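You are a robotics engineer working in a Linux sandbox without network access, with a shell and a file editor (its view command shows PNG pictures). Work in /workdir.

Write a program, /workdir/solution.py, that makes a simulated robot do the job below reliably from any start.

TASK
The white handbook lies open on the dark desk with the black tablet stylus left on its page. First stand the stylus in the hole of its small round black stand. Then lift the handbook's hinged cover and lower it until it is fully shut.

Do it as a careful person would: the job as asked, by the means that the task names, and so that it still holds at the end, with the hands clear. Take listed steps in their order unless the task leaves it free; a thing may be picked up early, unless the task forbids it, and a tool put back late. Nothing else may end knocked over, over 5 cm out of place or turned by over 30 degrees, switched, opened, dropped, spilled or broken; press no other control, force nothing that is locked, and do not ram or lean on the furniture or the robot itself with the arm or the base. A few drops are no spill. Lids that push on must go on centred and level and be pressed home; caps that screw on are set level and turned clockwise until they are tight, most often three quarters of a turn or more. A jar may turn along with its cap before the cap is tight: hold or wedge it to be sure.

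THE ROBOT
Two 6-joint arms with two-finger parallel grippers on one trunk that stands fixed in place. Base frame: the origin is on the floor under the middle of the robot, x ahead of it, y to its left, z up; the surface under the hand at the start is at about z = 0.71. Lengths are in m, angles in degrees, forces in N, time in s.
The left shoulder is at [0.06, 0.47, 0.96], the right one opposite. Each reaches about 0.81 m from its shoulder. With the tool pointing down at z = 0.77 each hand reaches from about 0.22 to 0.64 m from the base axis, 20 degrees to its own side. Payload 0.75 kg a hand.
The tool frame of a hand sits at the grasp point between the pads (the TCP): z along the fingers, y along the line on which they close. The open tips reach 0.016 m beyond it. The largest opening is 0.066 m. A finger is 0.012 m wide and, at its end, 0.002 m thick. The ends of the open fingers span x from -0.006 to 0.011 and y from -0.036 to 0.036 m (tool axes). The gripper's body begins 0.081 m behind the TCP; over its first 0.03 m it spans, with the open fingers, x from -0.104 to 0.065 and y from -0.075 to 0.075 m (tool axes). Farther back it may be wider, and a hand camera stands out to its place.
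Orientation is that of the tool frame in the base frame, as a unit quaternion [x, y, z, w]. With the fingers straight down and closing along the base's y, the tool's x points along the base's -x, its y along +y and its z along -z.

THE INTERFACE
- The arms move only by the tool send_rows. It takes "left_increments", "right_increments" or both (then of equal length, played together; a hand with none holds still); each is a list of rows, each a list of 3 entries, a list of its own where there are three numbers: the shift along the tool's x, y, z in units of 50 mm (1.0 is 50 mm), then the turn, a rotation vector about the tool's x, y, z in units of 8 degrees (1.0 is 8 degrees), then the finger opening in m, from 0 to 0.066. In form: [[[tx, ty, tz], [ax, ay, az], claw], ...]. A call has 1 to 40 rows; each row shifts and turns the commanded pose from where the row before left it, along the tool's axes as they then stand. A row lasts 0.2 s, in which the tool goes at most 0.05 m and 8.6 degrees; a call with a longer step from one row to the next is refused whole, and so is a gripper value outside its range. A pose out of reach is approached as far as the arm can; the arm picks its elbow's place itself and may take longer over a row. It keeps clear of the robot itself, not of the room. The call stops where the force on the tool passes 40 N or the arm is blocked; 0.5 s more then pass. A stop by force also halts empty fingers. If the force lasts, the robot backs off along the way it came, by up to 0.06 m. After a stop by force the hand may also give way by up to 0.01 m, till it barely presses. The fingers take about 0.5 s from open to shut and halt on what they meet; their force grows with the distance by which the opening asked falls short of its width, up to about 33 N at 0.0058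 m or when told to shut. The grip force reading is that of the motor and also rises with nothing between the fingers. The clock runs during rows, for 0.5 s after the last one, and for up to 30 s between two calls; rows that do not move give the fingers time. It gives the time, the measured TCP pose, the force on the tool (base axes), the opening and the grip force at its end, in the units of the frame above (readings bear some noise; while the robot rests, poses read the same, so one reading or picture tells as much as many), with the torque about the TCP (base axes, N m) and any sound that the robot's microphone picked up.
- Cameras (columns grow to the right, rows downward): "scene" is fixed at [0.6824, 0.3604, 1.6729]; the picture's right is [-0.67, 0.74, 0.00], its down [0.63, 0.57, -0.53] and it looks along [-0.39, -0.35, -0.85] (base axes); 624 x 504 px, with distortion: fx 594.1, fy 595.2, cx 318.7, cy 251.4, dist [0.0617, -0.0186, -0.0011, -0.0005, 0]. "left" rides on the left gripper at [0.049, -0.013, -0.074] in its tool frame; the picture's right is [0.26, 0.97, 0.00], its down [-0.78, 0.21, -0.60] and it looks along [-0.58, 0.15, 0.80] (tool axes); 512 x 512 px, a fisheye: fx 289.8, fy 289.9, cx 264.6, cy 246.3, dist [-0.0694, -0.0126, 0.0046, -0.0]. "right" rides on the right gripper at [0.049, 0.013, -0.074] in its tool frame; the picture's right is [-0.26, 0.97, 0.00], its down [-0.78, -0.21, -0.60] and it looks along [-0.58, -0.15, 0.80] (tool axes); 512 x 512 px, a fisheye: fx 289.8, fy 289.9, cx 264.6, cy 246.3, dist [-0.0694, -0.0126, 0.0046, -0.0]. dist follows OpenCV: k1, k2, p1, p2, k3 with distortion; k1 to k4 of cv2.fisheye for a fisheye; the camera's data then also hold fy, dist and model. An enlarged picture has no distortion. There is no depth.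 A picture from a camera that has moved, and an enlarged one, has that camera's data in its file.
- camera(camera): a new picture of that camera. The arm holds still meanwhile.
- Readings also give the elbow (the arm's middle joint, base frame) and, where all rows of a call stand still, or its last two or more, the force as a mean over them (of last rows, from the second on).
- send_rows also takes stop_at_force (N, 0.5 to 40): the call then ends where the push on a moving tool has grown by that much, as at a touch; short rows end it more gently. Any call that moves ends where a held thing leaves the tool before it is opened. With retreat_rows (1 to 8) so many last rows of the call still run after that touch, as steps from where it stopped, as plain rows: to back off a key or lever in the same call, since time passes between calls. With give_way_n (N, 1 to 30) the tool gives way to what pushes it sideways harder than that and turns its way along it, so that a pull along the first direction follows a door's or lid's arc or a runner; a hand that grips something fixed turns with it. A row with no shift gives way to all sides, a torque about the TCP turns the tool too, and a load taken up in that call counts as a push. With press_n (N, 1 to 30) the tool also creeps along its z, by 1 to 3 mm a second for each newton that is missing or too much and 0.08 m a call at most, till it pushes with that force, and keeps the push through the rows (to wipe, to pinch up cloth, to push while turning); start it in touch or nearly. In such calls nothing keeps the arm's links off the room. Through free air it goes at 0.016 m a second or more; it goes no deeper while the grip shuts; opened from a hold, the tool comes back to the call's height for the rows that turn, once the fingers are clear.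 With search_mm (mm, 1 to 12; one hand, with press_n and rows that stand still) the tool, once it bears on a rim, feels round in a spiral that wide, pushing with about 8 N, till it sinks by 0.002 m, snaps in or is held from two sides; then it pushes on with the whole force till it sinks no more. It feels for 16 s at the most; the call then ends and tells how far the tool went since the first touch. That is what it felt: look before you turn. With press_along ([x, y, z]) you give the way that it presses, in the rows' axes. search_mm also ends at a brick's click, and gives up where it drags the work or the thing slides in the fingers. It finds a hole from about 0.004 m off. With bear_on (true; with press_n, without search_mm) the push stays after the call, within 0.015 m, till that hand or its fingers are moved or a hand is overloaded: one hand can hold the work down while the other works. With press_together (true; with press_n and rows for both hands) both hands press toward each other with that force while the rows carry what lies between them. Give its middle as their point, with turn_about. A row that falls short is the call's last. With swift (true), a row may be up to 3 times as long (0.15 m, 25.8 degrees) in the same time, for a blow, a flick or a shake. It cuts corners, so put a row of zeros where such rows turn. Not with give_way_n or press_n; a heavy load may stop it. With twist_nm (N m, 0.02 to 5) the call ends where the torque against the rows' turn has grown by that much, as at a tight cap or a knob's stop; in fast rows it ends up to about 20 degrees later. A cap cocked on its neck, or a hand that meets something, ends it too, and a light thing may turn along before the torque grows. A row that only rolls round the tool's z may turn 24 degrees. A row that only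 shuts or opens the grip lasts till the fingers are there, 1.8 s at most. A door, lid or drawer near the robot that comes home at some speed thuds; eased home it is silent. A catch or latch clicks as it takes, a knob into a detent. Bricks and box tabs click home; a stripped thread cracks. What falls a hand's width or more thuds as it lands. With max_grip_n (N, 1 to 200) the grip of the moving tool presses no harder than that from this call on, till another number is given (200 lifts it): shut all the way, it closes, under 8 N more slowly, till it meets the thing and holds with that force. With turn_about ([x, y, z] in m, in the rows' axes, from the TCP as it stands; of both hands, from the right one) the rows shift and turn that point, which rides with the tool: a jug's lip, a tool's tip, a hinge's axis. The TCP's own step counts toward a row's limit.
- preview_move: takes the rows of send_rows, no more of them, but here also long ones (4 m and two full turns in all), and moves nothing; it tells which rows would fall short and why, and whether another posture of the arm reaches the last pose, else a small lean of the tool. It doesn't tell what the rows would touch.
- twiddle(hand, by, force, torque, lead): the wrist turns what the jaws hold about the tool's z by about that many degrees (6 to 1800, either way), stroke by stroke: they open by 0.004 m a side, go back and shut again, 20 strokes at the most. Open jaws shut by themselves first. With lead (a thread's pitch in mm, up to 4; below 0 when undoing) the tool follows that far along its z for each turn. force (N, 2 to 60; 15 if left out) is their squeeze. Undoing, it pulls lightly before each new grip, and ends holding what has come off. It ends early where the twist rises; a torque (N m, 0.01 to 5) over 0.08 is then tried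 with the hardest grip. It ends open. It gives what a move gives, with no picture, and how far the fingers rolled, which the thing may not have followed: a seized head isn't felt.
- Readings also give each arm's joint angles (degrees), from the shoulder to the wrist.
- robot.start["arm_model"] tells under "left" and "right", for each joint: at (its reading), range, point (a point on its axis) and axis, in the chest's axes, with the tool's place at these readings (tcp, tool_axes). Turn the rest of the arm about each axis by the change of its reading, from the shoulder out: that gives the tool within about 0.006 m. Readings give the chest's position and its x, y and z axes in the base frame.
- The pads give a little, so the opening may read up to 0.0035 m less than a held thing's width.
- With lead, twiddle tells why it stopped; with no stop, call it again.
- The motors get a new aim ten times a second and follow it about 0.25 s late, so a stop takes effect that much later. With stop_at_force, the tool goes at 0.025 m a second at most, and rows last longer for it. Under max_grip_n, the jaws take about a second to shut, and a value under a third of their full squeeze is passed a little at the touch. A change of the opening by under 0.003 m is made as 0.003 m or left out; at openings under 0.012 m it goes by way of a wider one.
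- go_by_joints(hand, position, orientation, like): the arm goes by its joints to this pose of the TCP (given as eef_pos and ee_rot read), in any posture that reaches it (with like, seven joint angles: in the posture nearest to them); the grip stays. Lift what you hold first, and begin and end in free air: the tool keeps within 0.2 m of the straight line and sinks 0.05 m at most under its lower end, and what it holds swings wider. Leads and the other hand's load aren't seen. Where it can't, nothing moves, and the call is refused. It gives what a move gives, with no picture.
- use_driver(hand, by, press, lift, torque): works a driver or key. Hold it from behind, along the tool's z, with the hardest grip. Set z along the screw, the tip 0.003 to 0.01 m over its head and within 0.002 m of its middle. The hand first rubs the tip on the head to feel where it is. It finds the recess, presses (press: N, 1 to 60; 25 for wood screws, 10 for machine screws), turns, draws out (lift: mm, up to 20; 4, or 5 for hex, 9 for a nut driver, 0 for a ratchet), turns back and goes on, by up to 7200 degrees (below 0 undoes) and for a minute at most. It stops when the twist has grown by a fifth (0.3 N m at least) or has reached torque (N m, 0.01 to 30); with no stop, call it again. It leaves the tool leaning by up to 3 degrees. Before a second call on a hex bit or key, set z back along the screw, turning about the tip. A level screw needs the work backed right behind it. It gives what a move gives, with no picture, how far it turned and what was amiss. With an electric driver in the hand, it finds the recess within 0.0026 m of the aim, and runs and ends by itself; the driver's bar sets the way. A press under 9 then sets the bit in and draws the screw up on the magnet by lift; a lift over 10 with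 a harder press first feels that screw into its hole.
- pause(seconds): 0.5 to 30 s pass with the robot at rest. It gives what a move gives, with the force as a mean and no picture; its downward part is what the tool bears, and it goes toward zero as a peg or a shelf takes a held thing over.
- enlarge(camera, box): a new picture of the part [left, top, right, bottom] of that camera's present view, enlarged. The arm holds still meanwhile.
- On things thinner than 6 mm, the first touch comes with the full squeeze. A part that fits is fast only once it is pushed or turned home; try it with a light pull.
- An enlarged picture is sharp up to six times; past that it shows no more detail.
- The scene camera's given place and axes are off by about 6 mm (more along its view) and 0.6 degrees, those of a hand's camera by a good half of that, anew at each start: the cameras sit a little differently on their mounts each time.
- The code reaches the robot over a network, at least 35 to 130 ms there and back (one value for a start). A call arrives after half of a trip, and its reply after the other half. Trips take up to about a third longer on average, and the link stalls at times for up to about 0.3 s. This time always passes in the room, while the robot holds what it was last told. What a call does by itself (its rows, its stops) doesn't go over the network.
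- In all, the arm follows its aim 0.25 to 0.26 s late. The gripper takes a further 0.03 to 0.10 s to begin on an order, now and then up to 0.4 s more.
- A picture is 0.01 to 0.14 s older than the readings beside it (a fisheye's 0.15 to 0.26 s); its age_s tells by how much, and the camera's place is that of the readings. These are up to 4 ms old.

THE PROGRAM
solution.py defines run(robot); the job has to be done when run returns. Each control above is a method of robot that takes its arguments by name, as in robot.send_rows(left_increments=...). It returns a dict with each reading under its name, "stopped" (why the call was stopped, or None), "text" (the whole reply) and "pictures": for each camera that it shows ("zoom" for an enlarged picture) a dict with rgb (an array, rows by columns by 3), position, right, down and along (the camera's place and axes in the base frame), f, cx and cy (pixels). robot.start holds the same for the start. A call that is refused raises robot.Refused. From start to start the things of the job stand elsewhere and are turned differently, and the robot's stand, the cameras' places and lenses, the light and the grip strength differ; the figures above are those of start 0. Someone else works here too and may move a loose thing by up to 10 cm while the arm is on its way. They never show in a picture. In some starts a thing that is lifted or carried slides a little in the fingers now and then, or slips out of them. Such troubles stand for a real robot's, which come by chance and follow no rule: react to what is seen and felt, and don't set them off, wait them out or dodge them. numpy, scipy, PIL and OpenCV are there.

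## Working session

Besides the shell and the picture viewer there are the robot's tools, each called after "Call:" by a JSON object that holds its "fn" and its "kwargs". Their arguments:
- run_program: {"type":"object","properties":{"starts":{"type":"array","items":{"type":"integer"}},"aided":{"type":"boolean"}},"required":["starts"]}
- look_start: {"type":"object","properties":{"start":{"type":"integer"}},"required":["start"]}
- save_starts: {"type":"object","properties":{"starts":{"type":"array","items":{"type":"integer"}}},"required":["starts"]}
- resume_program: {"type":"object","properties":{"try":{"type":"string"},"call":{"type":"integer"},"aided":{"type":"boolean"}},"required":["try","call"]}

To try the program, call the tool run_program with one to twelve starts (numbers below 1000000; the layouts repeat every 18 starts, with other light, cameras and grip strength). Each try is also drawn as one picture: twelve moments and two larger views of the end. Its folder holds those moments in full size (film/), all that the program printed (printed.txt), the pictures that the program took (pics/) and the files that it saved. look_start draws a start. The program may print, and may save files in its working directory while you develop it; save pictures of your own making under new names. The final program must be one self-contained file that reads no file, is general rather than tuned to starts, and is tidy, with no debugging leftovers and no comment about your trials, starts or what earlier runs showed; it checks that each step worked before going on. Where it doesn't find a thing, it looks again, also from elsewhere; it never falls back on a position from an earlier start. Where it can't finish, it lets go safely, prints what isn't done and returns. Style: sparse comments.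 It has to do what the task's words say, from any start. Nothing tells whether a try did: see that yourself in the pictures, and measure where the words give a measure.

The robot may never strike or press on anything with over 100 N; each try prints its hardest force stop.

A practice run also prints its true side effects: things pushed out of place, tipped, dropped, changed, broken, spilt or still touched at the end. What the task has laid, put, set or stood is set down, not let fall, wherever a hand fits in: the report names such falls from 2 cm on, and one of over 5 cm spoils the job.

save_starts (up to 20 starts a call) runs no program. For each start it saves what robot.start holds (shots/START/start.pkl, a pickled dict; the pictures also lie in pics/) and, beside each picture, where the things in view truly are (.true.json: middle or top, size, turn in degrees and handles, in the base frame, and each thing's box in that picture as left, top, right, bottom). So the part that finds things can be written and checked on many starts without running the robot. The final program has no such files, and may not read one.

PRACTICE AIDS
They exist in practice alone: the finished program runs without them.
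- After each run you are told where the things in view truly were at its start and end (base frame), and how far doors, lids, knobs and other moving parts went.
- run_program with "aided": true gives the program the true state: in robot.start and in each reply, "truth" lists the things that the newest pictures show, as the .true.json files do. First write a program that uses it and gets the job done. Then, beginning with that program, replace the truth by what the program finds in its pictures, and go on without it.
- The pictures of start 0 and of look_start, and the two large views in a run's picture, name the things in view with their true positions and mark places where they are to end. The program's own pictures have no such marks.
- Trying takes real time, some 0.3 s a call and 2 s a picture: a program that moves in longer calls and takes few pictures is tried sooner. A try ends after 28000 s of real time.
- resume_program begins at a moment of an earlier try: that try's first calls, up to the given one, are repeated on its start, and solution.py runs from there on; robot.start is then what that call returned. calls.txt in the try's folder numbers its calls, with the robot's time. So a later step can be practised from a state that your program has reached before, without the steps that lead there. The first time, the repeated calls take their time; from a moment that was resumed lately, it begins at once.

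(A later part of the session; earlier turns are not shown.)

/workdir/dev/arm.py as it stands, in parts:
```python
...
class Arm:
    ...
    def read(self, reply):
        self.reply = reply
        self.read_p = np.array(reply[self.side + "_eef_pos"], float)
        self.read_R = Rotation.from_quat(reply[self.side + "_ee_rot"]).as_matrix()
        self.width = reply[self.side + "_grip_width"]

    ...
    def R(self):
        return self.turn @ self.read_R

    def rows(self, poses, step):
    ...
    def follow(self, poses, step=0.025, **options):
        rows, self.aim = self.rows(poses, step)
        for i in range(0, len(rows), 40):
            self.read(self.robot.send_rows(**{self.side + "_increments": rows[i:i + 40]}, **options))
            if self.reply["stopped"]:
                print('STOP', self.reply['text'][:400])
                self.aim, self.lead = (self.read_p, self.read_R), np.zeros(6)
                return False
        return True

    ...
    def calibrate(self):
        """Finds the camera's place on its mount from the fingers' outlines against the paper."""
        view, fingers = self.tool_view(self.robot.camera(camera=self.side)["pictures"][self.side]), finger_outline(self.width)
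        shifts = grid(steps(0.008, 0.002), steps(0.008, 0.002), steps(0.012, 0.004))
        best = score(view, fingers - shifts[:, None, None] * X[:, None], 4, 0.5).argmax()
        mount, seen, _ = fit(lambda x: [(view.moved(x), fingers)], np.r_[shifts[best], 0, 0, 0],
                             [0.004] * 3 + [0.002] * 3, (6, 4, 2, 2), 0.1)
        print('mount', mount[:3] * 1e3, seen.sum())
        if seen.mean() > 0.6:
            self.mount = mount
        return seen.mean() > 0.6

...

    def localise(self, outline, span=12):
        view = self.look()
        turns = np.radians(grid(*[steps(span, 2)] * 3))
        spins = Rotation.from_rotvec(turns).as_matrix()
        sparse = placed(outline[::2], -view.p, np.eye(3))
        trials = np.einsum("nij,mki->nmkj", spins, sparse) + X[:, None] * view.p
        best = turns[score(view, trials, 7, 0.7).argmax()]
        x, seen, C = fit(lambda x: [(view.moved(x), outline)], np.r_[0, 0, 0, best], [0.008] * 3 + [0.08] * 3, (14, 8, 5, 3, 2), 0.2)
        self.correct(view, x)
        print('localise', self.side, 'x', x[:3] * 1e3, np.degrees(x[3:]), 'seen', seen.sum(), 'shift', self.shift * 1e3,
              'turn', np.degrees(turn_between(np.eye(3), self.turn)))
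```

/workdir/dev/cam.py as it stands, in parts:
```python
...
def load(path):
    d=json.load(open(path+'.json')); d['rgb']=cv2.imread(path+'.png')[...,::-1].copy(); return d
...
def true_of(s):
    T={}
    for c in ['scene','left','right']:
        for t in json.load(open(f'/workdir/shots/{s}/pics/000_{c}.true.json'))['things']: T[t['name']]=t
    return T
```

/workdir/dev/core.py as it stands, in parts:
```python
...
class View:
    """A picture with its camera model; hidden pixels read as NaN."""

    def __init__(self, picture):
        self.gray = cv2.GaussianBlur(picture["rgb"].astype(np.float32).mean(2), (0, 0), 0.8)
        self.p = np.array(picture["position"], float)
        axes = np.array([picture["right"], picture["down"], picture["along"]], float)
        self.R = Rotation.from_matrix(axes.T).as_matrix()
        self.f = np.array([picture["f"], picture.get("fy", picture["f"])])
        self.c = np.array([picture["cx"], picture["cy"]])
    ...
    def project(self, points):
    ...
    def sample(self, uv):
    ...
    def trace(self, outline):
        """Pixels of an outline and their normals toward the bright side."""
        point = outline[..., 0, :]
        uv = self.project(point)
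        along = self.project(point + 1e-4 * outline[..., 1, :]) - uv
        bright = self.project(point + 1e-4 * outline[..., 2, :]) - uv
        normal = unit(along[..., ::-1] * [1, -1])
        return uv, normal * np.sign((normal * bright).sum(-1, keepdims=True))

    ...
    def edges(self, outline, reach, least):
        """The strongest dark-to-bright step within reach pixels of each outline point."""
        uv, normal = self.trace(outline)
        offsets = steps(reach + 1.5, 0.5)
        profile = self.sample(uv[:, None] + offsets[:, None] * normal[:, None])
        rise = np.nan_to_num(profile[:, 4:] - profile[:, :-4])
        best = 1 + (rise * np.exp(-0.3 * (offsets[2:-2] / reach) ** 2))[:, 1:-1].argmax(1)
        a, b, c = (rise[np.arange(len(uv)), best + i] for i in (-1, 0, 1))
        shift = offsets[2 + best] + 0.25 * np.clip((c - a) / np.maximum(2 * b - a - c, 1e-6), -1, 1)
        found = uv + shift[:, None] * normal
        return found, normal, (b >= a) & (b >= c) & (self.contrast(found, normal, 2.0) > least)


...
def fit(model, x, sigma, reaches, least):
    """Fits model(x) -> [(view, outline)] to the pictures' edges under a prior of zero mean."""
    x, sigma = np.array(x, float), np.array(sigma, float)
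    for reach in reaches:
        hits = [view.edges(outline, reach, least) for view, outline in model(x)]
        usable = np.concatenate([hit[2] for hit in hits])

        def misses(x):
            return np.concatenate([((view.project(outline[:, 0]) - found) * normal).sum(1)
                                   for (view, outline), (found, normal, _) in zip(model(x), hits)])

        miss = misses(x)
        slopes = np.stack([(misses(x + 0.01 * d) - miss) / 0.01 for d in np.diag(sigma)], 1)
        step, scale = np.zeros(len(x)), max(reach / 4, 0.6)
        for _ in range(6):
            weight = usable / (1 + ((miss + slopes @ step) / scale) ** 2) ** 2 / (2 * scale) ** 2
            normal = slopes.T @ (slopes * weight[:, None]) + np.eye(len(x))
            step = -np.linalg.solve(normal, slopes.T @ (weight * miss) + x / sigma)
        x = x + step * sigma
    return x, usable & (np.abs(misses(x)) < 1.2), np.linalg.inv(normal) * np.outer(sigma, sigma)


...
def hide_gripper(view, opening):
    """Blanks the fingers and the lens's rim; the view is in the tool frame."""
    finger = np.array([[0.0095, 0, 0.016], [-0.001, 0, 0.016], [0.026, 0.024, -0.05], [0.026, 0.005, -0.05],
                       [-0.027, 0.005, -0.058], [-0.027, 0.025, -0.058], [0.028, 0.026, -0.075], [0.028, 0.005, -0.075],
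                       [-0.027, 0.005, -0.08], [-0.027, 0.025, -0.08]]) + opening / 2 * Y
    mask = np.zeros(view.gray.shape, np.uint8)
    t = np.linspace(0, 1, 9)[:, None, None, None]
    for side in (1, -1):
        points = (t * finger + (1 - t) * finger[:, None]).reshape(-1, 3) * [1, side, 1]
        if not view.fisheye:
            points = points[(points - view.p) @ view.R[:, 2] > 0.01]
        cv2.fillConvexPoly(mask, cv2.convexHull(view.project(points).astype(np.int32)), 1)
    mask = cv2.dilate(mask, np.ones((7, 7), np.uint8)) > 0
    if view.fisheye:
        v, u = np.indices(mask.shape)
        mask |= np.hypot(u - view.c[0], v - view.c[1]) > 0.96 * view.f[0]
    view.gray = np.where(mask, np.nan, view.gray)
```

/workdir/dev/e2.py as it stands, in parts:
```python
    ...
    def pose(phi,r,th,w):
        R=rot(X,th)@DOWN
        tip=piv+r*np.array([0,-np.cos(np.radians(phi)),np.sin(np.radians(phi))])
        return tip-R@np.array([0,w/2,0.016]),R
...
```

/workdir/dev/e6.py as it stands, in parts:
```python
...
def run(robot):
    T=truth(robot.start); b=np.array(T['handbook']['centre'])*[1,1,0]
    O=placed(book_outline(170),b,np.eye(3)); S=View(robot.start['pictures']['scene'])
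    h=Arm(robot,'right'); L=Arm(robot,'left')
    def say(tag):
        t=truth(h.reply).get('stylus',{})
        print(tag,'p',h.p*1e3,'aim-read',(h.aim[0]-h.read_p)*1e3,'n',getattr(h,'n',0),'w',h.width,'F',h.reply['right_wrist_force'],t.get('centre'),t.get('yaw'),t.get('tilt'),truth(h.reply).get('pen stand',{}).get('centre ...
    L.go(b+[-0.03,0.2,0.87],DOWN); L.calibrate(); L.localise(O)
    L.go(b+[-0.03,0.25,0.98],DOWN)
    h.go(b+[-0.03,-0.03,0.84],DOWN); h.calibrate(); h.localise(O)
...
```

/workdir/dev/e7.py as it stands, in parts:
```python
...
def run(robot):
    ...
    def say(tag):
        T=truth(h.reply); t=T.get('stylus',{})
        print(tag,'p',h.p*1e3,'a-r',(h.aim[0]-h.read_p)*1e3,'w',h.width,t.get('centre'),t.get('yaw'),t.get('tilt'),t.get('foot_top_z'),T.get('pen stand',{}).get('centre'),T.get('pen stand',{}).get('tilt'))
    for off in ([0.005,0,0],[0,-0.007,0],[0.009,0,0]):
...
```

View /workdir/dev/m.png

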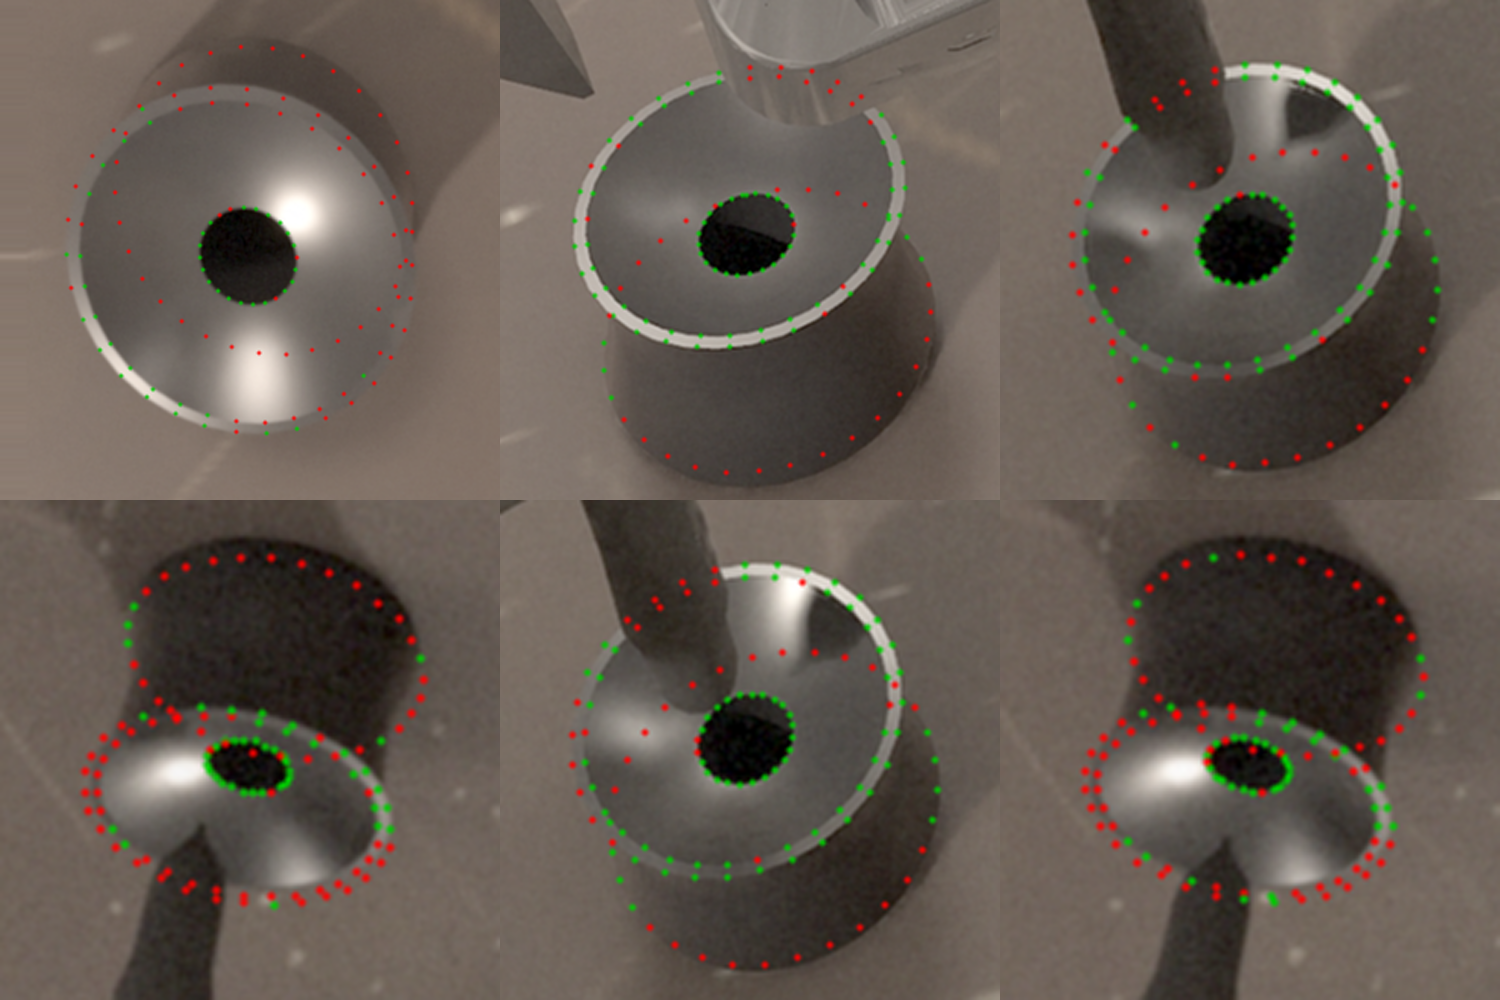

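```bash
cd /workdir/dev; cat ../runs/008_start2/pics/075_zoom.json; echo; cat ../runs/008_start2/pics/074_left.json; echo; cat > t11.py <<'EOF'
exec(open('core.py').read()+open('shapes.py').read())
from cam import load
z=load('../runs/008_start2/pics/075_zoom'); f=load('../runs/008_start2/pics/074_left')
vz,vf=View(z),View(f)
v,u=np.indices((512,512)); d=np.stack([(u-vz.c[0])/vz.f[0],(v-vz.c[1])/vz.f[1],np.ones_like(u)],-1)@vz.R.T
g=np.nan_to_num(vf.sample(vf.project(vf.p+d))).astype(np.float32)
a=cv2.GaussianBlur(vz.gray,(0,0),2.5)
W=np.eye(2,3,dtype=np.float32); print(cv2.findTransformECC(np.log(a+10),np.log(g+10),W,cv2.MOTION_AFFINE))
cv2.imwrite('m.png',(255*(np.hstack([np.dstack([g,a,g]),np.dstack([g,g,g])])/255)**0.6).astype(np.uint8))
EOF
python3 t11.py
```

```text
{"position": [0.4762, 0.0959, 0.9783], "right": [0.9605, 0.2603, -0.0978], "down": [0.2448, -0.6247, 0.7415], "along": [0.1319, -0.7362, -0.6638], "f": 949.9, "cx": 438.4, "cy": 168.6, "age_s": 0.225}
{"position": [0.4762, 0.0959, 0.9783], "right": [0.9605, 0.2603, -0.0978], "down": [0.2448, -0.6247, 0.7415], "along": [0.1319, -0.7362, -0.6638], "f": 289.8, "cx": 264.6, "cy": 246.3, "fy": 289.9, "dist": [-0.0694, -0.0126, 0.0046, -0.0], "model": "fisheye", "age_s": 0.245}
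(0.964383302463694, array([[ 9.9734920e-01,  1.5693741e-03, -1.8622183e+00],
       [ 5.4880753e-03,  9.9997574e-01, -3.5053408e+00]], dtype=float32))
```

View /workdir/dev/m.png

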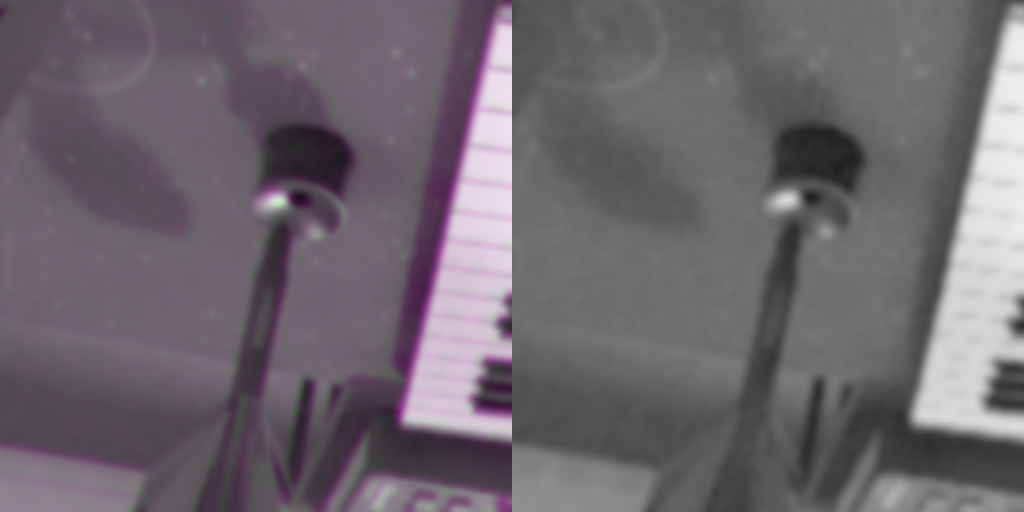

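```bash
cd /workdir/dev; cat > main.py <<'EOF'
"""Stands the stylus in its stand, then shuts the handbook."""
import copy
import itertools
import pickle  #D

import cv2
import numpy as np
from scipy.spatial.transform import Rotation

X, Y, Z = np.eye(3)
DOWN = np.diag([-1.0, 1.0, -1.0])

DESK = 0.71
PAGE = DESK + 0.0135
BOOK_WIDTH, BOOK_LENGTH = 0.2, 0.22
HINGE = np.array([0, BOOK_LENGTH / 2, PAGE + 0.002])
COVER_OPEN = 170.0
STAND_TOP, HOLE_BOTTOM = DESK + 0.027, DESK + 0.0035
STYLUS_LENGTH, STYLUS_RADIUS = 0.153, 0.006
# Distances from the nib, and the radii there.
STYLUS_SHAPE = np.array([[0, 3, 4, 12, 15, 24, 30, 50, 70, 86, 87, 130, 145, 146, 151.5, 153],
                         [0.4, 0.7, 1.3, 4.7, 5.2, 5.3, 6.5, 6.0, 5.9, 5.8, 5.4, 5.4, 4.5, 3.3, 3.2, 1.7]]) / 1000
STATIONS = np.r_[5:14:1.5, 16:84:4, 91:144:5, 148, 150, 152.3] / 1000

OPEN = 0.066
PAD = np.array([0.006, 0, 0.0115])
FINGERTIP = np.array([0.005, OPEN / 2, 0.016])
GRIPPER_BOXES = np.array([[[-0.012, -0.045, -0.03], [0.02, 0.045, 0.016]],
                          [[-0.028, -0.058, -0.081], [0.028, 0.058, -0.03]],
                          [[-0.033, -0.075, -0.11], [0.033, 0.075, -0.081]],
                          [[0.033, -0.025, -0.095], [0.065, 0.025, -0.074]],
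                          [[-0.104, -0.024, -0.145], [-0.03, 0.024, -0.105]],
                          [[-0.035, -0.04, -0.235], [0.035, 0.04, -0.11]]])
TRAVEL = 0.97


class Unfinished(Exception):
    pass


def norm(v):
    return np.linalg.norm(v, axis=-1)


def unit(v):
    return v / (norm(v)[..., None] + 1e-12)


def clipped(v, limit):
    return unit(v) * min(norm(v), limit)


def spin(vector):
    return cv2.Rodrigues(np.asarray(vector, float))[0]


def rot(axis, degrees):
    return spin(np.radians(degrees) * axis)


def turn_between(R0, R1):
    return Rotation.from_matrix(R1 @ R0.T).as_rotvec()


def bearing(v):
    return np.degrees(np.arctan2(v[1], v[0]))


def at_height(p, z):
    return np.array([p[0], p[1], z])


def grid(*axes):
    return np.array(list(itertools.product(*axes)), float)


def steps(limit, step):
    return np.arange(-limit, limit + step / 2, step)


PLATFORM = np.concatenate([grid([0.178], steps(0.6, 0.015), [0.775, 0.795, 0.815, 0.835]),
                           grid([0.1, 0.125, 0.15], steps(0.6, 0.03), [0.835])])


# ---------------------------------------------------------------- pictures

class View:
    """A picture with its camera model; hidden pixels read as NaN."""

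    def __init__(self, picture):
        self.rgb = picture["rgb"]  #D
        self.gray = cv2.GaussianBlur(picture["rgb"].astype(np.float32).mean(2), (0, 0), 0.8)
        self.p = np.array(picture["position"], float)
        axes = np.array([picture["right"], picture["down"], picture["along"]], float)
        self.R = Rotation.from_matrix(axes.T).as_matrix()
        self.f = np.array([picture["f"], picture.get("fy", picture["f"])])
        self.c = np.array([picture["cx"], picture["cy"]])
        self.fisheye = picture.get("model") == "fisheye"
        self.k = np.array(picture.get("dist", np.zeros(5)), float)

    def moved(self, x):
        view = copy.copy(self)
        view.p, view.R = self.p + x[:3], spin(x[3:6]) @ self.R
        return view

    def project(self, points):
        q, k = (points - self.p) @ self.R, self.k
        if self.fisheye:
            r = np.hypot(q[..., 0], q[..., 1]) + 1e-12
            t = np.minimum(np.arctan2(r, q[..., 2]), 1.6)
            m = q[..., :2] * (t * np.polyval([k[3], k[2], k[1], k[0], 1], t * t) / r)[..., None]
        else:
            m = q[..., :2] / np.maximum(q[..., 2:], 1e-3)
            r2 = np.minimum((m * m).sum(-1, keepdims=True), 2.0)
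            m = m * (np.polyval([k[4], k[1], k[0], 1], r2) + 2 * m @ k[[3, 2], None]) + r2 * k[[3, 2]]
        return m * self.f + self.c

    def pixels(self, length, point):
        return length * self.f[0] / norm(point - self.p)

    def box(self, points):
        """The part of the picture to enlarge so that the points are in it."""
        size, uv = np.array(self.gray.shape[::-1]), self.project(points)
        half = size / 2 * np.clip((np.ptp(uv, axis=0) / size).max(), 1 / 6, 0.9)
        middle = np.clip((uv.min(0) + uv.max(0)) / 2, half, size - half)
        return np.r_[middle - half, middle + half].astype(int).tolist()

    def sample(self, uv):
        h, w = self.gray.shape
        u, v = uv[..., 0], uv[..., 1]
        inside = (u >= 0) & (v >= 0) & (u < w - 1) & (v < h - 1)
        u, v = np.where(inside, u, 0), np.where(inside, v, 0)
        i, j = v.astype(int), u.astype(int)
        a, b, g = v - i, u - j, self.gray
        value = (1 - a) * ((1 - b) * g[i, j] + b * g[i, j + 1]) + a * ((1 - b) * g[i + 1, j] + b * g[i + 1, j + 1])
        return np.where(inside, value, np.nan)

    def trace(self, outline):
        """Pixels of an outline and their normals toward the bright side."""
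        point = outline[..., 0, :]
        uv = self.project(point)
        along = self.project(point + 1e-4 * outline[..., 1, :]) - uv
        bright = self.project(point + 1e-4 * outline[..., 2, :]) - uv
        normal = unit(along[..., ::-1] * [1, -1])
        return uv, normal * np.sign((normal * bright).sum(-1, keepdims=True))

    def contrast(self, uv, normal, gap):
        return np.log((self.sample(uv + gap * normal) + 10) / (self.sample(uv - gap * normal) + 10))

    def score(self, outline, gap, cap):
        """From -1 to 1: how well the picture is dark on the outline's one side and bright on its other."""
        return np.nan_to_num(np.clip(self.contrast(*self.trace(outline), gap), -cap, cap)).mean(-1) / cap

    def edges(self, outline, reach, least):
        """The strongest dark-to-bright step within reach pixels of each outline point."""
        uv, normal = self.trace(outline)
        offsets = steps(reach + 1.5, 0.5)
        profile = self.sample(uv[:, None] + offsets[:, None] * normal[:, None])
        rise = np.nan_to_num(profile[:, 4:] - profile[:, :-4])
        best = 1 + (rise * np.exp(-0.3 * (offsets[2:-2] / reach) ** 2))[:, 1:-1].argmax(1)
        a, b, c = (rise[np.arange(len(uv)), best + i] for i in (-1, 0, 1))
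        shift = offsets[2 + best] + 0.25 * np.clip((c - a) / np.maximum(2 * b - a - c, 1e-6), -1, 1)
        found = uv + shift[:, None] * normal
        return found, normal, (b >= a) & (b >= c) & (self.contrast(found, normal, 2.0) > least)


def fit(model, x, sigma, reaches, least):
    """Fits model(x) -> [(view, outline)] to the pictures' edges under a prior of zero mean.

    Returns x and, for each outline, which of its points lie on an edge.
    """
    x, sigma = np.array(x, float), np.array(sigma, float)
    for reach in reaches:
        hits = [view.edges(outline, reach, least) for view, outline in model(x)]
        usable = np.concatenate([hit[2] for hit in hits])

        def misses(x):
            return np.concatenate([((view.project(outline[:, 0]) - found) * normal).sum(1)
                                   for (view, outline), (found, normal, _) in zip(model(x), hits)])

        miss = misses(x)
        slopes = np.stack([(misses(x + 0.01 * d) - miss) / 0.01 for d in np.diag(sigma)], 1)
        step, scale = np.zeros(len(x)), max(reach / 4, 0.7)
        for _ in range(6):
            weight = usable / (1 + ((miss + slopes @ step) / (1.5 * scale)) ** 2) ** 2 / (1.5 * scale) ** 2
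            step = -np.linalg.solve(slopes.T @ (slopes * weight[:, None]) + np.eye(len(x)),
                                    slopes.T @ (weight * miss) + x / sigma)
        x = x + step * sigma
    seen = np.split(usable & (np.abs(misses(x)) < 1.3), np.cumsum([len(hit[2]) for hit in hits])[:-1])
    draw(model(x), seen)  #D
    return x, seen


# An outline has one row for each point: the point, the way along the edge, the way to its bright side.

def edge(a, b, bright, n):
    a, b = np.asarray(a, float), np.asarray(b, float)
    points = a + ((np.arange(n) + 1) / (n + 1))[:, None] * (b - a)
    return np.stack([points, np.tile(b - a, (n, 1)), np.tile(bright, (n, 1))], 1)


def circle(radius, height, bright, angles):
    out = np.stack([np.cos(angles), np.sin(angles), 0 * angles], 1)
    return np.stack([radius * out + height * Z, np.cross(Z, out), bright * out], 1)


def shifted(outline, shifts):
    return outline + np.asarray(shifts)[..., None, None, :] * [[1], [0], [0]]


def finger_outline(opening):
    corners = np.array([[0.0157, 0.0128, -0.014], [0.0093, 0.0001, 0.016],
                        [-0.0003, -0.0002, 0.016], [-0.0108, 0.0025, -0.014]]) + opening / 2 * Y
    one = np.concatenate([edge(corners[0], corners[1], X + Z, 14), edge(corners[1], corners[2], -Y, 4),
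                          edge(corners[2], corners[3], -Y, 14)])
    return np.concatenate([one, one * [1, -1, 1]])


def hide_gripper(view, opening):
    """Blanks the fingers and the lens's rim; the view is in the tool frame."""
    finger = np.array([[0.0095, 0, 0.016], [-0.001, 0, 0.016], [0.026, 0.024, -0.05], [0.026, 0.005, -0.05],
                       [-0.027, 0.005, -0.058], [-0.027, 0.025, -0.058], [0.028, 0.026, -0.075],
                       [0.028, 0.005, -0.075], [-0.027, 0.005, -0.08], [-0.027, 0.025, -0.08]]) + opening / 2 * Y
    mask = np.zeros(view.gray.shape, np.uint8)
    t = np.linspace(0, 1, 9)[:, None, None, None]
    for side in (1, -1):
        points = (t * finger + (1 - t) * finger[:, None]).reshape(-1, 3) * [1, side, 1]
        if not view.fisheye:
            points = points[(points - view.p) @ view.R[:, 2] > 0.01]
        cv2.fillConvexPoly(mask, cv2.convexHull(view.project(points).astype(np.int32)), 1)
    mask = cv2.dilate(mask, np.ones((7, 7), np.uint8)) > 0
    if view.fisheye:
        v, u = np.indices(mask.shape)
        mask |= np.hypot(u - view.c[0], v - view.c[1]) > 0.96 * view.f[0]
    view.gray = np.where(mask, np.nan, view.gray)


def peaks(scores, count, radius):
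    scores = scores.copy()
    for _ in range(count):
        i, j = np.unravel_index(scores.argmax(), scores.shape)
        yield i, j
        scores[max(i - radius, 0):i + radius + 1, max(j - radius, 0):j + radius + 1] = -9


# ---------------------------------------------------------------- the things

class Book:
    """The handbook's frame: the middle of its page block, with the hinge along x on the +y side."""

    def __init__(self, x, y, yaw):
        self.pose, self.p, self.R = np.array([x, y, yaw]), np.array([x, y, 0]), rot(Z, yaw)

    def point(self, local):
        return self.p + self.R @ local

    def placed(self, outline):
        return shifted(outline @ self.R.T, self.p)

    def page(self, n=24):
        w, h = BOOK_WIDTH / 2 - 0.0005, BOOK_LENGTH / 2
        return self.placed(np.concatenate([edge([-w, -h, PAGE], [w, -h, PAGE], Y, n),
                                           edge([-w, -h, PAGE], [-w, h, PAGE], X, n),
                                           edge([w, -h, PAGE], [w, h, PAGE], -X, n)]))

    def cover(self, angle=COVER_OPEN, n=24):
        w, out = BOOK_WIDTH / 2 * X, rot(X, -angle) @ -Y
        end = HINGE + BOOK_LENGTH * out
        return self.placed(np.concatenate([edge(HINGE - w, end - w, X, n), edge(HINGE + w, end + w, -X, n),
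                                           edge(end - w, end + w, -out, n)]))

    def spine(self, n=24):
        return self.placed(edge(HINGE - BOOK_WIDTH / 2 * X, HINGE + BOOK_WIDTH / 2 * X, -Y, n))

    def outline(self, n=24):
        return np.concatenate([self.page(n), self.cover(COVER_OPEN, n)])

    def top(self, point):
        """The height of what lies under a point."""
        x, y, _ = self.R.T @ (point - self.p)
        if abs(x) > BOOK_WIDTH / 2 or not -BOOK_LENGTH / 2 < y < 1.5 * BOOK_LENGTH:
            return DESK
        return PAGE if y < HINGE[1] else HINGE[2] - (y - HINGE[1]) * np.tan(np.radians(COVER_OPEN))


def search_book(view, around, reach):
    shifts = around + grid(steps(reach, 0.01), steps(reach, 0.01), [0])
    gap = view.pixels(0.012, at_height(around, PAGE))
    trials = [(yaw, view.score(shifted(Book(0, 0, yaw).outline(8), shifts), gap, 0.8)) for yaw in steps(40, 5)]
    yaw, scores = max(trials, key=lambda trial: trial[1].max())
    return np.r_[shifts[scores.argmax(), :2], yaw]


class Stylus:
    """The nib's place and the direction from it to the back end."""

    def __init__(self, nib, axis):
        self.nib, self.axis = nib, unit(axis)
        self.middle = self.point(STYLUS_LENGTH / 2)

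    def point(self, s):
        return self.nib + np.multiply.outer(s, self.axis)

    def moved(self, x, about=STYLUS_LENGTH / 2):
        axis = spin(x[3:6]) @ self.axis
        return Stylus(self.point(about) + x[:3] - about * axis, axis)

    def flipped(self):
        return Stylus(self.point(STYLUS_LENGTH), -self.axis)

    def outline(self, view, stations=STATIONS):
        s = stations[:, None]
        radius = np.interp(s, *STYLUS_SHAPE)
        slope = (np.interp(s + 3e-4, *STYLUS_SHAPE) - np.interp(s - 3e-4, *STYLUS_SHAPE)) / 6e-4
        centre = self.point(stations)
        sight = view.p - centre
        height = sight @ self.axis[:, None]
        toward = sight - height * self.axis
        cos = np.clip((radius + slope * height) / norm(toward)[:, None], -0.99, 0.99)
        sides = []
        for sign in (1, -1):
            out = cos * unit(toward) + sign * np.sqrt(1 - cos ** 2) * np.cross(self.axis, unit(toward))
            normal = out - slope * self.axis
            sides.append(np.stack([centre + radius * out, np.cross(normal, unit(sight)), normal], 1))
        return np.concatenate(sides)


def stylus_candidates(view, book, count=4):
    """Long dark streaks on the desk or the book, best first."""
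    cell = 0.002
    xs, ys = book.p[0] + np.arange(-0.2, 0.2, cell), book.p[1] + np.arange(-0.5, 0.36, cell)
    plane = np.stack(np.broadcast_arrays(xs[:, None], ys, PAGE + STYLUS_RADIUS), -1)
    shade = np.log(view.sample(view.project(plane)) + 10).astype(np.float32)
    yaws, scores = np.arange(0, 180, 4), []
    for yaw in yaws:
        d = rot(Z, yaw)[:2, 0]
        side = np.round(0.011 / cell * np.array([-d[1], d[0]])).astype(int)
        ridge = np.minimum(np.roll(shade, side, (0, 1)), np.roll(shade, -side, (0, 1))) - shade
        ridge = np.nan_to_num(np.clip(ridge, -0.3, 0.3) + 0.1 * np.clip(ridge, 0, 1))
        line = np.zeros((75, 75), np.float32)
        line[tuple(np.round(37 + np.outer(d, steps(35, 0.5))).astype(int))] = 1
        scores.append(cv2.filter2D(ridge, -1, line / line.sum(), borderType=cv2.BORDER_CONSTANT))
    scores = np.array(scores)
    for i, j in peaks(scores.max(0), count, 15):
        sight = plane[i, j] - view.p
        middle = view.p + sight * (book.top(plane[i, j]) + STYLUS_RADIUS - view.p[2]) / sight[2]
        axis = rot(Z, yaws[scores[:, i, j].argmax()]) @ X
        yield Stylus(middle - STYLUS_LENGTH / 2 * axis, axis)


def lying_sigma(stylus, book):
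    """How far a lying stylus may be from a guess: little in height where it lies flat."""
    flat = book.top(stylus.middle) == PAGE or all(book.top(p) == DESK for p in stylus.point(np.r_[0, 0.04, 0.11, 0.153]))
    return [0.01, 0.01, 0.0004, 0.008, 0.008, 0.1] if flat else [0.01, 0.01, 0.005, 0.08, 0.08, 0.1]


def align_lying(view, guess, along, across):
    """The shift and turn of a lying stylus that match the picture best."""
    shifts = grid(steps(along, 0.002), steps(across, 0.001)) @ [guess.axis, unit(np.cross(Z, guess.axis))]
    gap = np.clip(view.pixels(0.0015, guess.middle), 2, 7)
    trials = [(turn, view.score(shifted(guess.moved(np.r_[0, 0, 0, turn]).outline(view), shifts), gap, 0.8))
              for turn in np.radians(steps(4, 1))[:, None] * Z]
    turn, scores = max(trials, key=lambda trial: trial[1].max())
    return np.r_[shifts[scores.argmax()], turn]


def fit_lying(view, guess, book):
    """The lying stylus near a guess, whichever way it points, and the share of its outline that shows."""
    results = []
    for trial in (guess, guess.flipped()):
        trial = trial.moved(align_lying(view, trial, 0.02, 0.008))
        x, (seen,) = fit(lambda x: [(view, trial.moved(x).outline(view))], np.zeros(6),
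                         lying_sigma(trial, book), (6, 4, 3, 2, 2), 0.1)
        results.append((trial.moved(x), seen.mean()))
    print('   lying', [(r.middle * 1e3, round(bearing(-r.axis)), round(s, 2)) for r, s in results])  #D
    return max(results, key=lambda result: result[1])


def stand_outline(view, centre):
    """The hole (first 24 points), the bright rim and the foot."""
    around = np.linspace(0, 2 * np.pi, 24, endpoint=False)
    front = np.radians(bearing(view.p - centre)) + np.linspace(-1.5, 1.5, 16)
    return shifted(np.concatenate([circle(0.006, STAND_TOP - 0.0064, 1, around), circle(0.0194, STAND_TOP, 1, around),
                                   circle(0.021, STAND_TOP, -1, around), circle(0.0212, DESK, 1, front)]),
                   centre - DESK * Z)


def stand_scores(view, centre, shifts):
    outline, mm = stand_outline(view, centre), view.pixels(0.001, centre)
    return (view.score(shifted(outline[:24:2], shifts), 2.5 * mm, 0.7)
            + view.score(shifted(outline[72::2], shifts), 3 * mm, 0.4)
            + view.score(shifted(outline[24:72:2], shifts), max(0.8 * mm, 1), 0.25))


def stand_candidates(view, book, count=4):
    xs, ys = np.arange(-0.2, 0.2, 0.0025), np.arange(-0.48, -0.1, 0.0025)
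    middle = at_height(book.p, DESK) + [0, -0.27, 0]
    shifts = grid(xs, ys + 0.27, [0])
    scores = stand_scores(view, middle, shifts).reshape(len(xs), len(ys))
    return [middle + shifts[i * len(ys) + j] for i, j in peaks(scores, count, 8)]


def fit_stand(view, guess, reach):
    """Where the stand appears near a guess, or None."""
    shifts = grid(steps(reach, 0.001), steps(reach, 0.001), [0])
    guess = guess + shifts[stand_scores(view, guess, shifts).argmax()]
    x, (seen,) = fit(lambda x: [(view, stand_outline(view, guess + x))], np.zeros(3),
                     [0.005, 0.005, 0.001], (4, 3, 2, 2), 0.08)
    hole = view.score(stand_outline(view, guess + x)[:24], view.pixels(0.002, guess), 0.5)
    print('   stand', (guess + x) * 1e3, 'hole', round(hole, 2), seen[:24].sum(), seen[24:72].sum(), seen[72:].sum())  #D
    return guess + x if hole > 0.5 and seen[:24].sum() >= 11 and seen.sum() >= 30 else None


def fit_upright(views, guess, reach, lean, height_sigma):
    """The stylus near an upright guess, from its lower half in one or two views, or None."""
    stations, about = STATIONS[STATIONS < 0.07], 0.03
    pitch = max(reach / 6, 0.0015)
    shifts = grid(*[steps(reach, pitch)] * 3)
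    doubt = 0.002 * norm(shifts / [0.006, 0.006, height_sigma]) ** 2
    trials = []
    for turn in np.radians(grid(steps(lean, 4), steps(lean, 4), [0])):
        trial = guess.moved(np.r_[0, 0, 0, turn], about)
        scores = sum(view.score(shifted(trial.outline(view, stations[::2]), shifts), view.pixels(0.8 * pitch, trial.nib), 0.4)
                     for view in views)
        trials.append((turn, scores - doubt - 2 * turn @ turn))
    turn, scores = max(trials, key=lambda trial: trial[1].max())
    x, seen = fit(lambda x: [(view, guess.moved(x, about).outline(view, stations)) for view in views],
                  np.r_[shifts[scores.argmax()], turn], [0.008, 0.008, height_sigma, 0.08, 0.08, 0.01],
                  (8, 6, 4, 3, 2, 2), 0.08)
    print('   upright', x[:3] * 1e3, np.degrees(x[3:5]), round(scores.max(), 2), [round(s.mean(), 2) for s in seen])  #D
    return guess.moved(x, about) if max(s.mean() for s in seen) > 0.45 else None


# ---------------------------------------------------------------- the robot

def posture(side, p, R):
    """The room that the joints have left at a pose (degrees, below 0 if out of reach), the wrist and the elbow."""
    shoulder = np.array([0.06, 0.47 if side == "left" else -0.47, 0.96])
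    upper, fore = 0.3059, 0.3
    wrist = p - 0.2 * R[:, 2]
    reach = min(norm(wrist - shoulder), upper + fore - 1e-4)
    out = unit((wrist - shoulder) * [1, 1, 0])
    across = np.cross(Z, out)
    lift = (np.arccos(unit(wrist - shoulder)[2])
            - np.arccos((upper ** 2 + reach ** 2 - fore ** 2) / (2 * upper * reach)))
    elbow = shoulder + upper * (np.sin(lift) * out + np.cos(lift) * Z)
    forearm = unit(wrist - elbow)
    bend = np.degrees(np.arccos(np.clip(forearm @ unit(elbow - shoulder), -1, 1)))
    pitch_axis = unit(np.cross(forearm, R[:, 2]))
    pitch = np.degrees(np.arccos(np.clip(forearm @ R[:, 2], -1, 1)))
    rolls = np.degrees([np.arctan2(np.cross(across, pitch_axis) @ forearm, across @ pitch_axis),
                        np.arctan2(np.cross(pitch_axis, R[:, 1]) @ R[:, 2], pitch_axis @ R[:, 1])])
    room = min(81 - np.degrees(lift), bend - 12, 166 - bend, pitch - 5, 126 - pitch, 175 - np.abs(rolls).max())
    return room, wrist, elbow


def clearance(side, p, R, points):
    """The least distance from the points to the gripper and the forearm."""
    local = ((points - p) @ R)[:, None]
    gripper = norm(np.maximum(np.maximum(GRIPPER_BOXES[:, 0] - local, local - GRIPPER_BOXES[:, 1]), 0)).min()
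    _, wrist, elbow = posture(side, p, R)
    t = np.clip((points - wrist) @ (elbow - wrist) / norm(elbow - wrist) ** 2, 0, 1)
    return min(gripper, norm(points - wrist - t[:, None] * (elbow - wrist)).min() - 0.035)


def gripper_corners(p, R):
    return p + np.concatenate([grid(*box.T) for box in GRIPPER_BOXES]) @ R.T


def tilted(yaw, pitch=0.0, roll=0.0):
    return rot(Z, yaw) @ rot(X, roll) @ rot(Y, pitch) @ DOWN


class SceneCamera:
    def __init__(self, robot):
        self.robot, self.correction = robot, np.zeros(6)
        self.last = View(robot.start["pictures"]["scene"])

    def look(self):
        self.last = View(self.robot.camera(camera="scene")["pictures"]["scene"]).moved(self.correction)
        return self.last

    def zoom(self, points):
        reply = self.robot.enlarge(camera="scene", box=self.last.box(points))
        return View(reply["pictures"]["zoom"]).moved(self.correction)


class Arm:
    """One arm and its camera. Its pose is the motors' reading plus the correction that the camera last gave."""

    def __init__(self, robot, side):
        self.robot, self.side = robot, side
        self.error, self.mount = np.zeros(6), np.zeros(6)
        self.opening, self.last = OPEN, None
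        self.read(robot.start)
        self.aim = self.read_p, self.read_R

    def read(self, reply):
        self.read_p = np.array(reply[self.side + "_eef_pos"], float)
        self.read_R = Rotation.from_quat(reply[self.side + "_ee_rot"]).as_matrix()
        self.width = reply[self.side + "_grip_width"]
        heard(reply)  #D

    @property
    def p(self):
        return self.read_p + self.error[:3]

    @property
    def R(self):
        return spin(self.error[3:]) @ self.read_R

    def send(self, rows):
        for i in range(0, len(rows), 40):
            reply = self.robot.send_rows(**{self.side + "_increments": rows[i:i + 40]})
            self.read(reply)
            if reply["stopped"]:
                self.aim = self.read_p, self.read_R
                return False
        return True

    def still(self, count):
        return [[[0, 0, 0], [0, 0, 0], self.opening]] * count

    def grip(self, opening):
        self.opening = opening
        return self.send(self.still(4))

    def follow(self, poses, step=0.025):
        """Moves through poses. The command keeps the lead that it has over the soft joints."""
        rows, (p, R) = [], self.aim
        lead = clipped(p - self.read_p, 0.03) - self.error[:3]
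        lean = spin(clipped(turn_between(self.read_R, R), 0.07)) @ spin(-self.error[3:])
        for goal_p, goal_R in poses:
            shift, turn = goal_p + lead - p, R.T @ turn_between(R, lean @ goal_R)
            n = int(max(norm(shift) / step, norm(turn) / min(6 * step, 0.12))) + 1
            for _ in range(n):
                rows.append([(R.T @ shift / n / 0.05).tolist(), (np.degrees(turn) / n / 8).tolist(), self.opening])
                R = R @ spin(turn / n)
            p = p + shift
        self.aim = p, R
        return self.send(rows + self.still(1))

    def go(self, p, R, step=0.025):
        return self.follow([(p, R)], step)

    def reach(self, p, R, within, step=0.012, from_above=False):
        """Repeats a move until the joints have got there; from above, so that a descent can follow."""
        for i in range(12):
            hop = [(p + 0.03 * Z, R)] if from_above and self.p[2] < p[2] - within / 2 else []
            if not self.follow(hop + [(p, R)], step):
                return False
            if norm(p - self.p) < within and norm(turn_between(self.R, R)) < 12 * within:
                break
        print('   reach', self.side, i + 1, (p - self.p) * 1e3) if i > 5 else None  #D
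        return norm(p - self.p) < within + 0.006

    def sink(self, p, R):
        """Goes down to p in short steps. False if the hand comes to rest on something above it."""
        pushed = 0.0
        while self.p[2] > p[2] + 0.0005:
            z, step = self.p[2], np.clip(self.p[2] - p[2], 0.001, 0.0025)
            if not self.go(at_height(self.p + clipped((p - self.p) * [1, 1, 0], 0.0012), z - step), R):
                return False
            pushed = pushed + step - (z - self.p[2]) if z - self.p[2] < 0.4 * step else 0.0
            if pushed > 0.0045:
                return False
        return True

    def rise(self, z=TRAVEL):
        return self.p[2] > z - 0.02 or self.go(at_height(self.p, z + 0.015), self.R, 0.015)

    def tool_view(self, picture):
        view = View(picture)
        view.p, view.R = self.read_R.T @ (view.p - self.read_p), self.read_R.T @ view.R
        return view

    def view(self, picture):
        view = self.tool_view(picture).moved(self.mount)
        hide_gripper(view, self.width)
        view.p, view.R = self.p + self.R @ view.p, self.R @ view.R
        return view

    def picture(self):
        return self.robot.camera(camera=self.side)["pictures"][self.side]

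    def look(self):
        self.last = self.view(self.picture())
        return self.last

    def zoom(self, points):
        return self.view(self.robot.enlarge(camera=self.side, box=self.last.box(points))["pictures"]["zoom"])

    def calibrate(self):
        """Finds how the camera sits on its mount from the fingers' outlines against the paper."""
        view, fingers = self.tool_view(self.picture()), finger_outline(self.width)
        shifts = grid(steps(0.008, 0.002), steps(0.008, 0.002), steps(0.012, 0.004))
        shift = shifts[view.score(shifted(fingers, -shifts), 4, 0.5).argmax()]
        mount, (seen,) = fit(lambda x: [(view.moved(x), fingers)], np.r_[shift, 0, 0, 0],
                             [0.004] * 3 + [0.002] * 3, (6, 4, 2, 2), 0.1)
        print('   mount', self.side, mount[:3] * 1e3, seen.sum())  #D
        if seen.mean() > 0.6:
            self.mount = mount
        return seen.mean() > 0.6

    def correct(self, x):
        """Takes over a correction of the last view's pose."""
        p = self.last.p + x[:3] + spin(x[3:6]) @ (self.p - self.last.p)
        self.error = np.r_[p - self.read_p, turn_between(self.read_R, spin(x[3:6]) @ self.R)]
        self.last = self.last.moved(x)

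    def localise(self, book, span=4):
        """Corrects the hand's pose by the book's outline."""
        view, outline = self.look(), book.outline()
        turns = np.radians(grid(*[steps(span, 2)] * 3))
        trials = np.einsum("nij,mki->nmkj", Rotation.from_rotvec(turns).as_matrix(), shifted(outline[::2], -view.p))
        turn = turns[(view.score(shifted(trials, view.p), 8, 0.7) - 0.3 * norm(turns) ** 2).argmax()]
        x, (seen,) = fit(lambda x: [(view.moved(x), outline)], np.r_[0, 0, 0, turn],
                         [0.006] * 3 + [0.08] * 3, (16, 12, 8, 5, 3, 2), 0.2)
        good = (seen.reshape(6, -1).sum(1) >= 5).sum() >= 2 and seen.sum() >= 24 and norm(x[:3]) < 0.025
        if good:
            self.correct(x)
        print('   localise', self.side, x[:3] * 1e3, np.degrees(x[3:]), seen.reshape(6, -1).sum(1), 'err', self.error[:3] * 1e3, np.degrees(self.error[3:]), '' if good else 'BAD')  #D
        return good
EOF
cat > dbg.py <<'EOF'


np.set_printoptions(suppress=True, linewidth=220, precision=1, legacy='1.25')
DRAW = {'on': True, 'n': 0, 'ims': [], 'save': True, 'truth': {}}
def draw(pairs, seen):
    if not DRAW['on']: return
    groups = {}
    for (v, o), ok in zip(pairs, seen):
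        im = groups.setdefault(id(v.rgb), (255 * (v.rgb[..., ::-1] / 255.) ** 0.65).astype(np.uint8).copy())
        for i, u in enumerate(v.project(o[:, 0])):
            if np.abs(u).max() < 2000: cv2.circle(im, tuple(np.round(u * 16).astype(int).tolist()), 20, (0, 220, 0) if ok[i] else (0, 0, 255), -1, cv2.LINE_AA, 4)
    for im in groups.values():
        DRAW['n'] += 1
        if DRAW['save']: cv2.imwrite('fit%03d.jpg' % DRAW['n'], im)
        else: DRAW['ims'].append(im)
    if DRAW['save']: print('[%d]' % DRAW['n'], end='')
def heard(reply):
    if reply.get('stopped'): print('STOPPED', reply['time'], reply['stopped'])
    for k, v in reply.items():
        if any(w in k for w in ('sound', 'hear', 'short', 'micro')): print('NOTE', reply['time'], k, str(v)[:200])
    if 'truth' in reply: DRAW['truth'] = {t['name']: t for t in reply['truth']}
    DRAW['time'] = reply.get('time')
def tell(*names):
    T = DRAW['truth']
    return 't=%s ' % DRAW.get('time') + ' '.join('%s %s' % (n, [T[n].get(k) for k in ('centre', 'yaw', 'tilt', 'now') if k in T[n]]) for n in names if n in T)
EOF
cat > t12.py <<'EOF'
exec(open('main.py').read()+open('dbg.py').read()); DRAW['save']=False
from cam import load,true_of
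import time
ims=[]
for s in range(18):
    T=true_of(s); pic=load(f'../shots/{s}/pics/000_scene'); v=View(pic); t0=time.time()
    g=search_book(v,np.array([0.4,0,0]),0.2)
    DRAW['ims']=[]
    x,(seen,)=fit(lambda x:[(v.moved(x),Book(*(g+x[6:])).outline())],np.zeros(9),[0.005]*3+[0.007]*3+[0.05,0.05,10],(10,6,4,2,2),0.2)
    b=Book(*(g+x[6:])); v=v.moved(x); t1=time.time()
    st=stand_candidates(v,b); t2=time.time(); sc=list(stylus_candidates(v,b)); t3=time.time()
    print(s,'book',(b.p-T['handbook']['centre'])[:2]*1e3,round(b.pose[2],1),seen.reshape(6,-1).sum(1),'stand',[int(norm((c-T['pen stand']['centre'])[:2])*1e3) for c in st],'stylus',[int(norm((c.middle-T['stylus']['centre'])[:2])*1e3) for c in sc],np.diff([t0,t1,t2,t3]))
    im=DRAW['ims'][0]
    for i,c in enumerate(st): cv2.putText(im,str(i),tuple(v.project(c).astype(int).tolist()),0,0.6,(0,255,255),2)
    for i,c in enumerate(sc): cv2.line(im,*[tuple(v.project(c.point(k)).astype(int).tolist()) for k in (0,0.153)],(255,0,0) if i else (255,255,0),1)
    ims.append(cv2.resize(im,None,fx=0.52,fy=0.52,interpolation=cv2.INTER_AREA))
cv2.imwrite('m.png',np.vstack([np.hstack(ims[i:i+6]) for i in range(0,18,6)]))
EOF
python3 t12.py
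```

```text
0 book [-0.2 -3.5] 0.1 [24 23 22 24 24 24] stand [6, 137, 213, 101] stylus [1, 259, 286, 316] [0.6 0.5 0.2]
1 book [-7.5  2.9] -0.2 [23 22 17 21  0 20] stand [12, 10, 24, 36] stylus [8, 38, 27, 58] [0.5 0.4 0.2]
2 book [-1.6 13.7] -0.8 [22 24 24 21 21 23] stand [15, 147, 30, 110] stylus [10, 240, 38, 271] [0.5 0.5 0.2]
3 book [-2.  6.] -0.5 [24 23 20 21 23 24] stand [8, 202, 190, 31] stylus [16, 164, 16, 221] [0.5 0.5 0.2]
4 book [ 1.3 -4.6] 0.7 [24 23 16 24 21 24] stand [6, 180, 160, 228] stylus [9, 255, 38, 231] [0.5 0.5 0.2]
5 book [-4.3 -0.2] 0.4 [24 21 18 20 20 24] stand [5, 129, 117, 117] stylus [4, 30, 33, 236] [0.5 0.4 0.2]
6 book [ 3.7 -3.8] 0.3 [24 24 24 24 24 21] stand [4, 246, 214, 205] stylus [10, 279, 251, 307] [0.5 0.5 0.2]
7 book [-1.7 -6. ] 0.4 [24 22 24 23 20 24] stand [8, 19, 35, 197] stylus [10, 250, 134, 366] [0.5 0.4 0.2]
8 book [ 2.9 -0.9] -0.1 [24 24 22 24 20 22] stand [2, 170, 227, 160] stylus [9, 265, 292, 239] [0.5 0.5 0.2]
9 book [-6.7  0.4] 0.3 [23 24 24 21 24 21] stand [4, 231, 230, 51] stylus [2, 168, 199, 139] [0.5 0.4 0.2]
10 book [ 6.9 -6.5] 0.3 [22 23 22 22  8 21] stand [10, 29, 21, 334] stylus [12, 163, 21, 161] [0.5 0.5 0.2]
11 book [-7.6  5.1] -0.4 [24 23 17 21 21 23] stand [11, 92, 103, 13] stylus [10, 378, 38, 27] [0.6 0.5 0.2]
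12 book [ 4.3 -6.2] 0.4 [20 23 23 22 20 22] stand [11, 221, 13, 209] stylus [8, 23, 262, 40] [0.5 0.5 0.2]
13 book [11.9 -6.6] -0.3 [21 23 17 23 22 19] stand [11, 31, 75, 172] stylus [18, 267, 240, 217] [0.5 0.5 0.2]
14 book [-1.2 -2.1] -0.3 [24 22 21 21 19 24] stand [3, 20, 28, 219] stylus [9, 39, 232, 25] [0.6 0.6 0.2]
15 book [-0.4  6.2] -0.2 [24 22 23 19 21 24] stand [5, 149, 143, 25] stylus [4, 169, 35, 28] [0.6 0.5 0.3]
16 book [ 5.2 -3.9] -0.4 [19 21 22 21 20 24] stand [4, 28, 28, 213] stylus [10, 23, 41, 238] [0.6 0.6 0.2]
17 book [-4.4 10. ] 0.1 [22 23 23 23 19 22] stand [13, 285, 19, 236] stylus [5, 264, 238, 30] [0.5 0.4 0.2]
```

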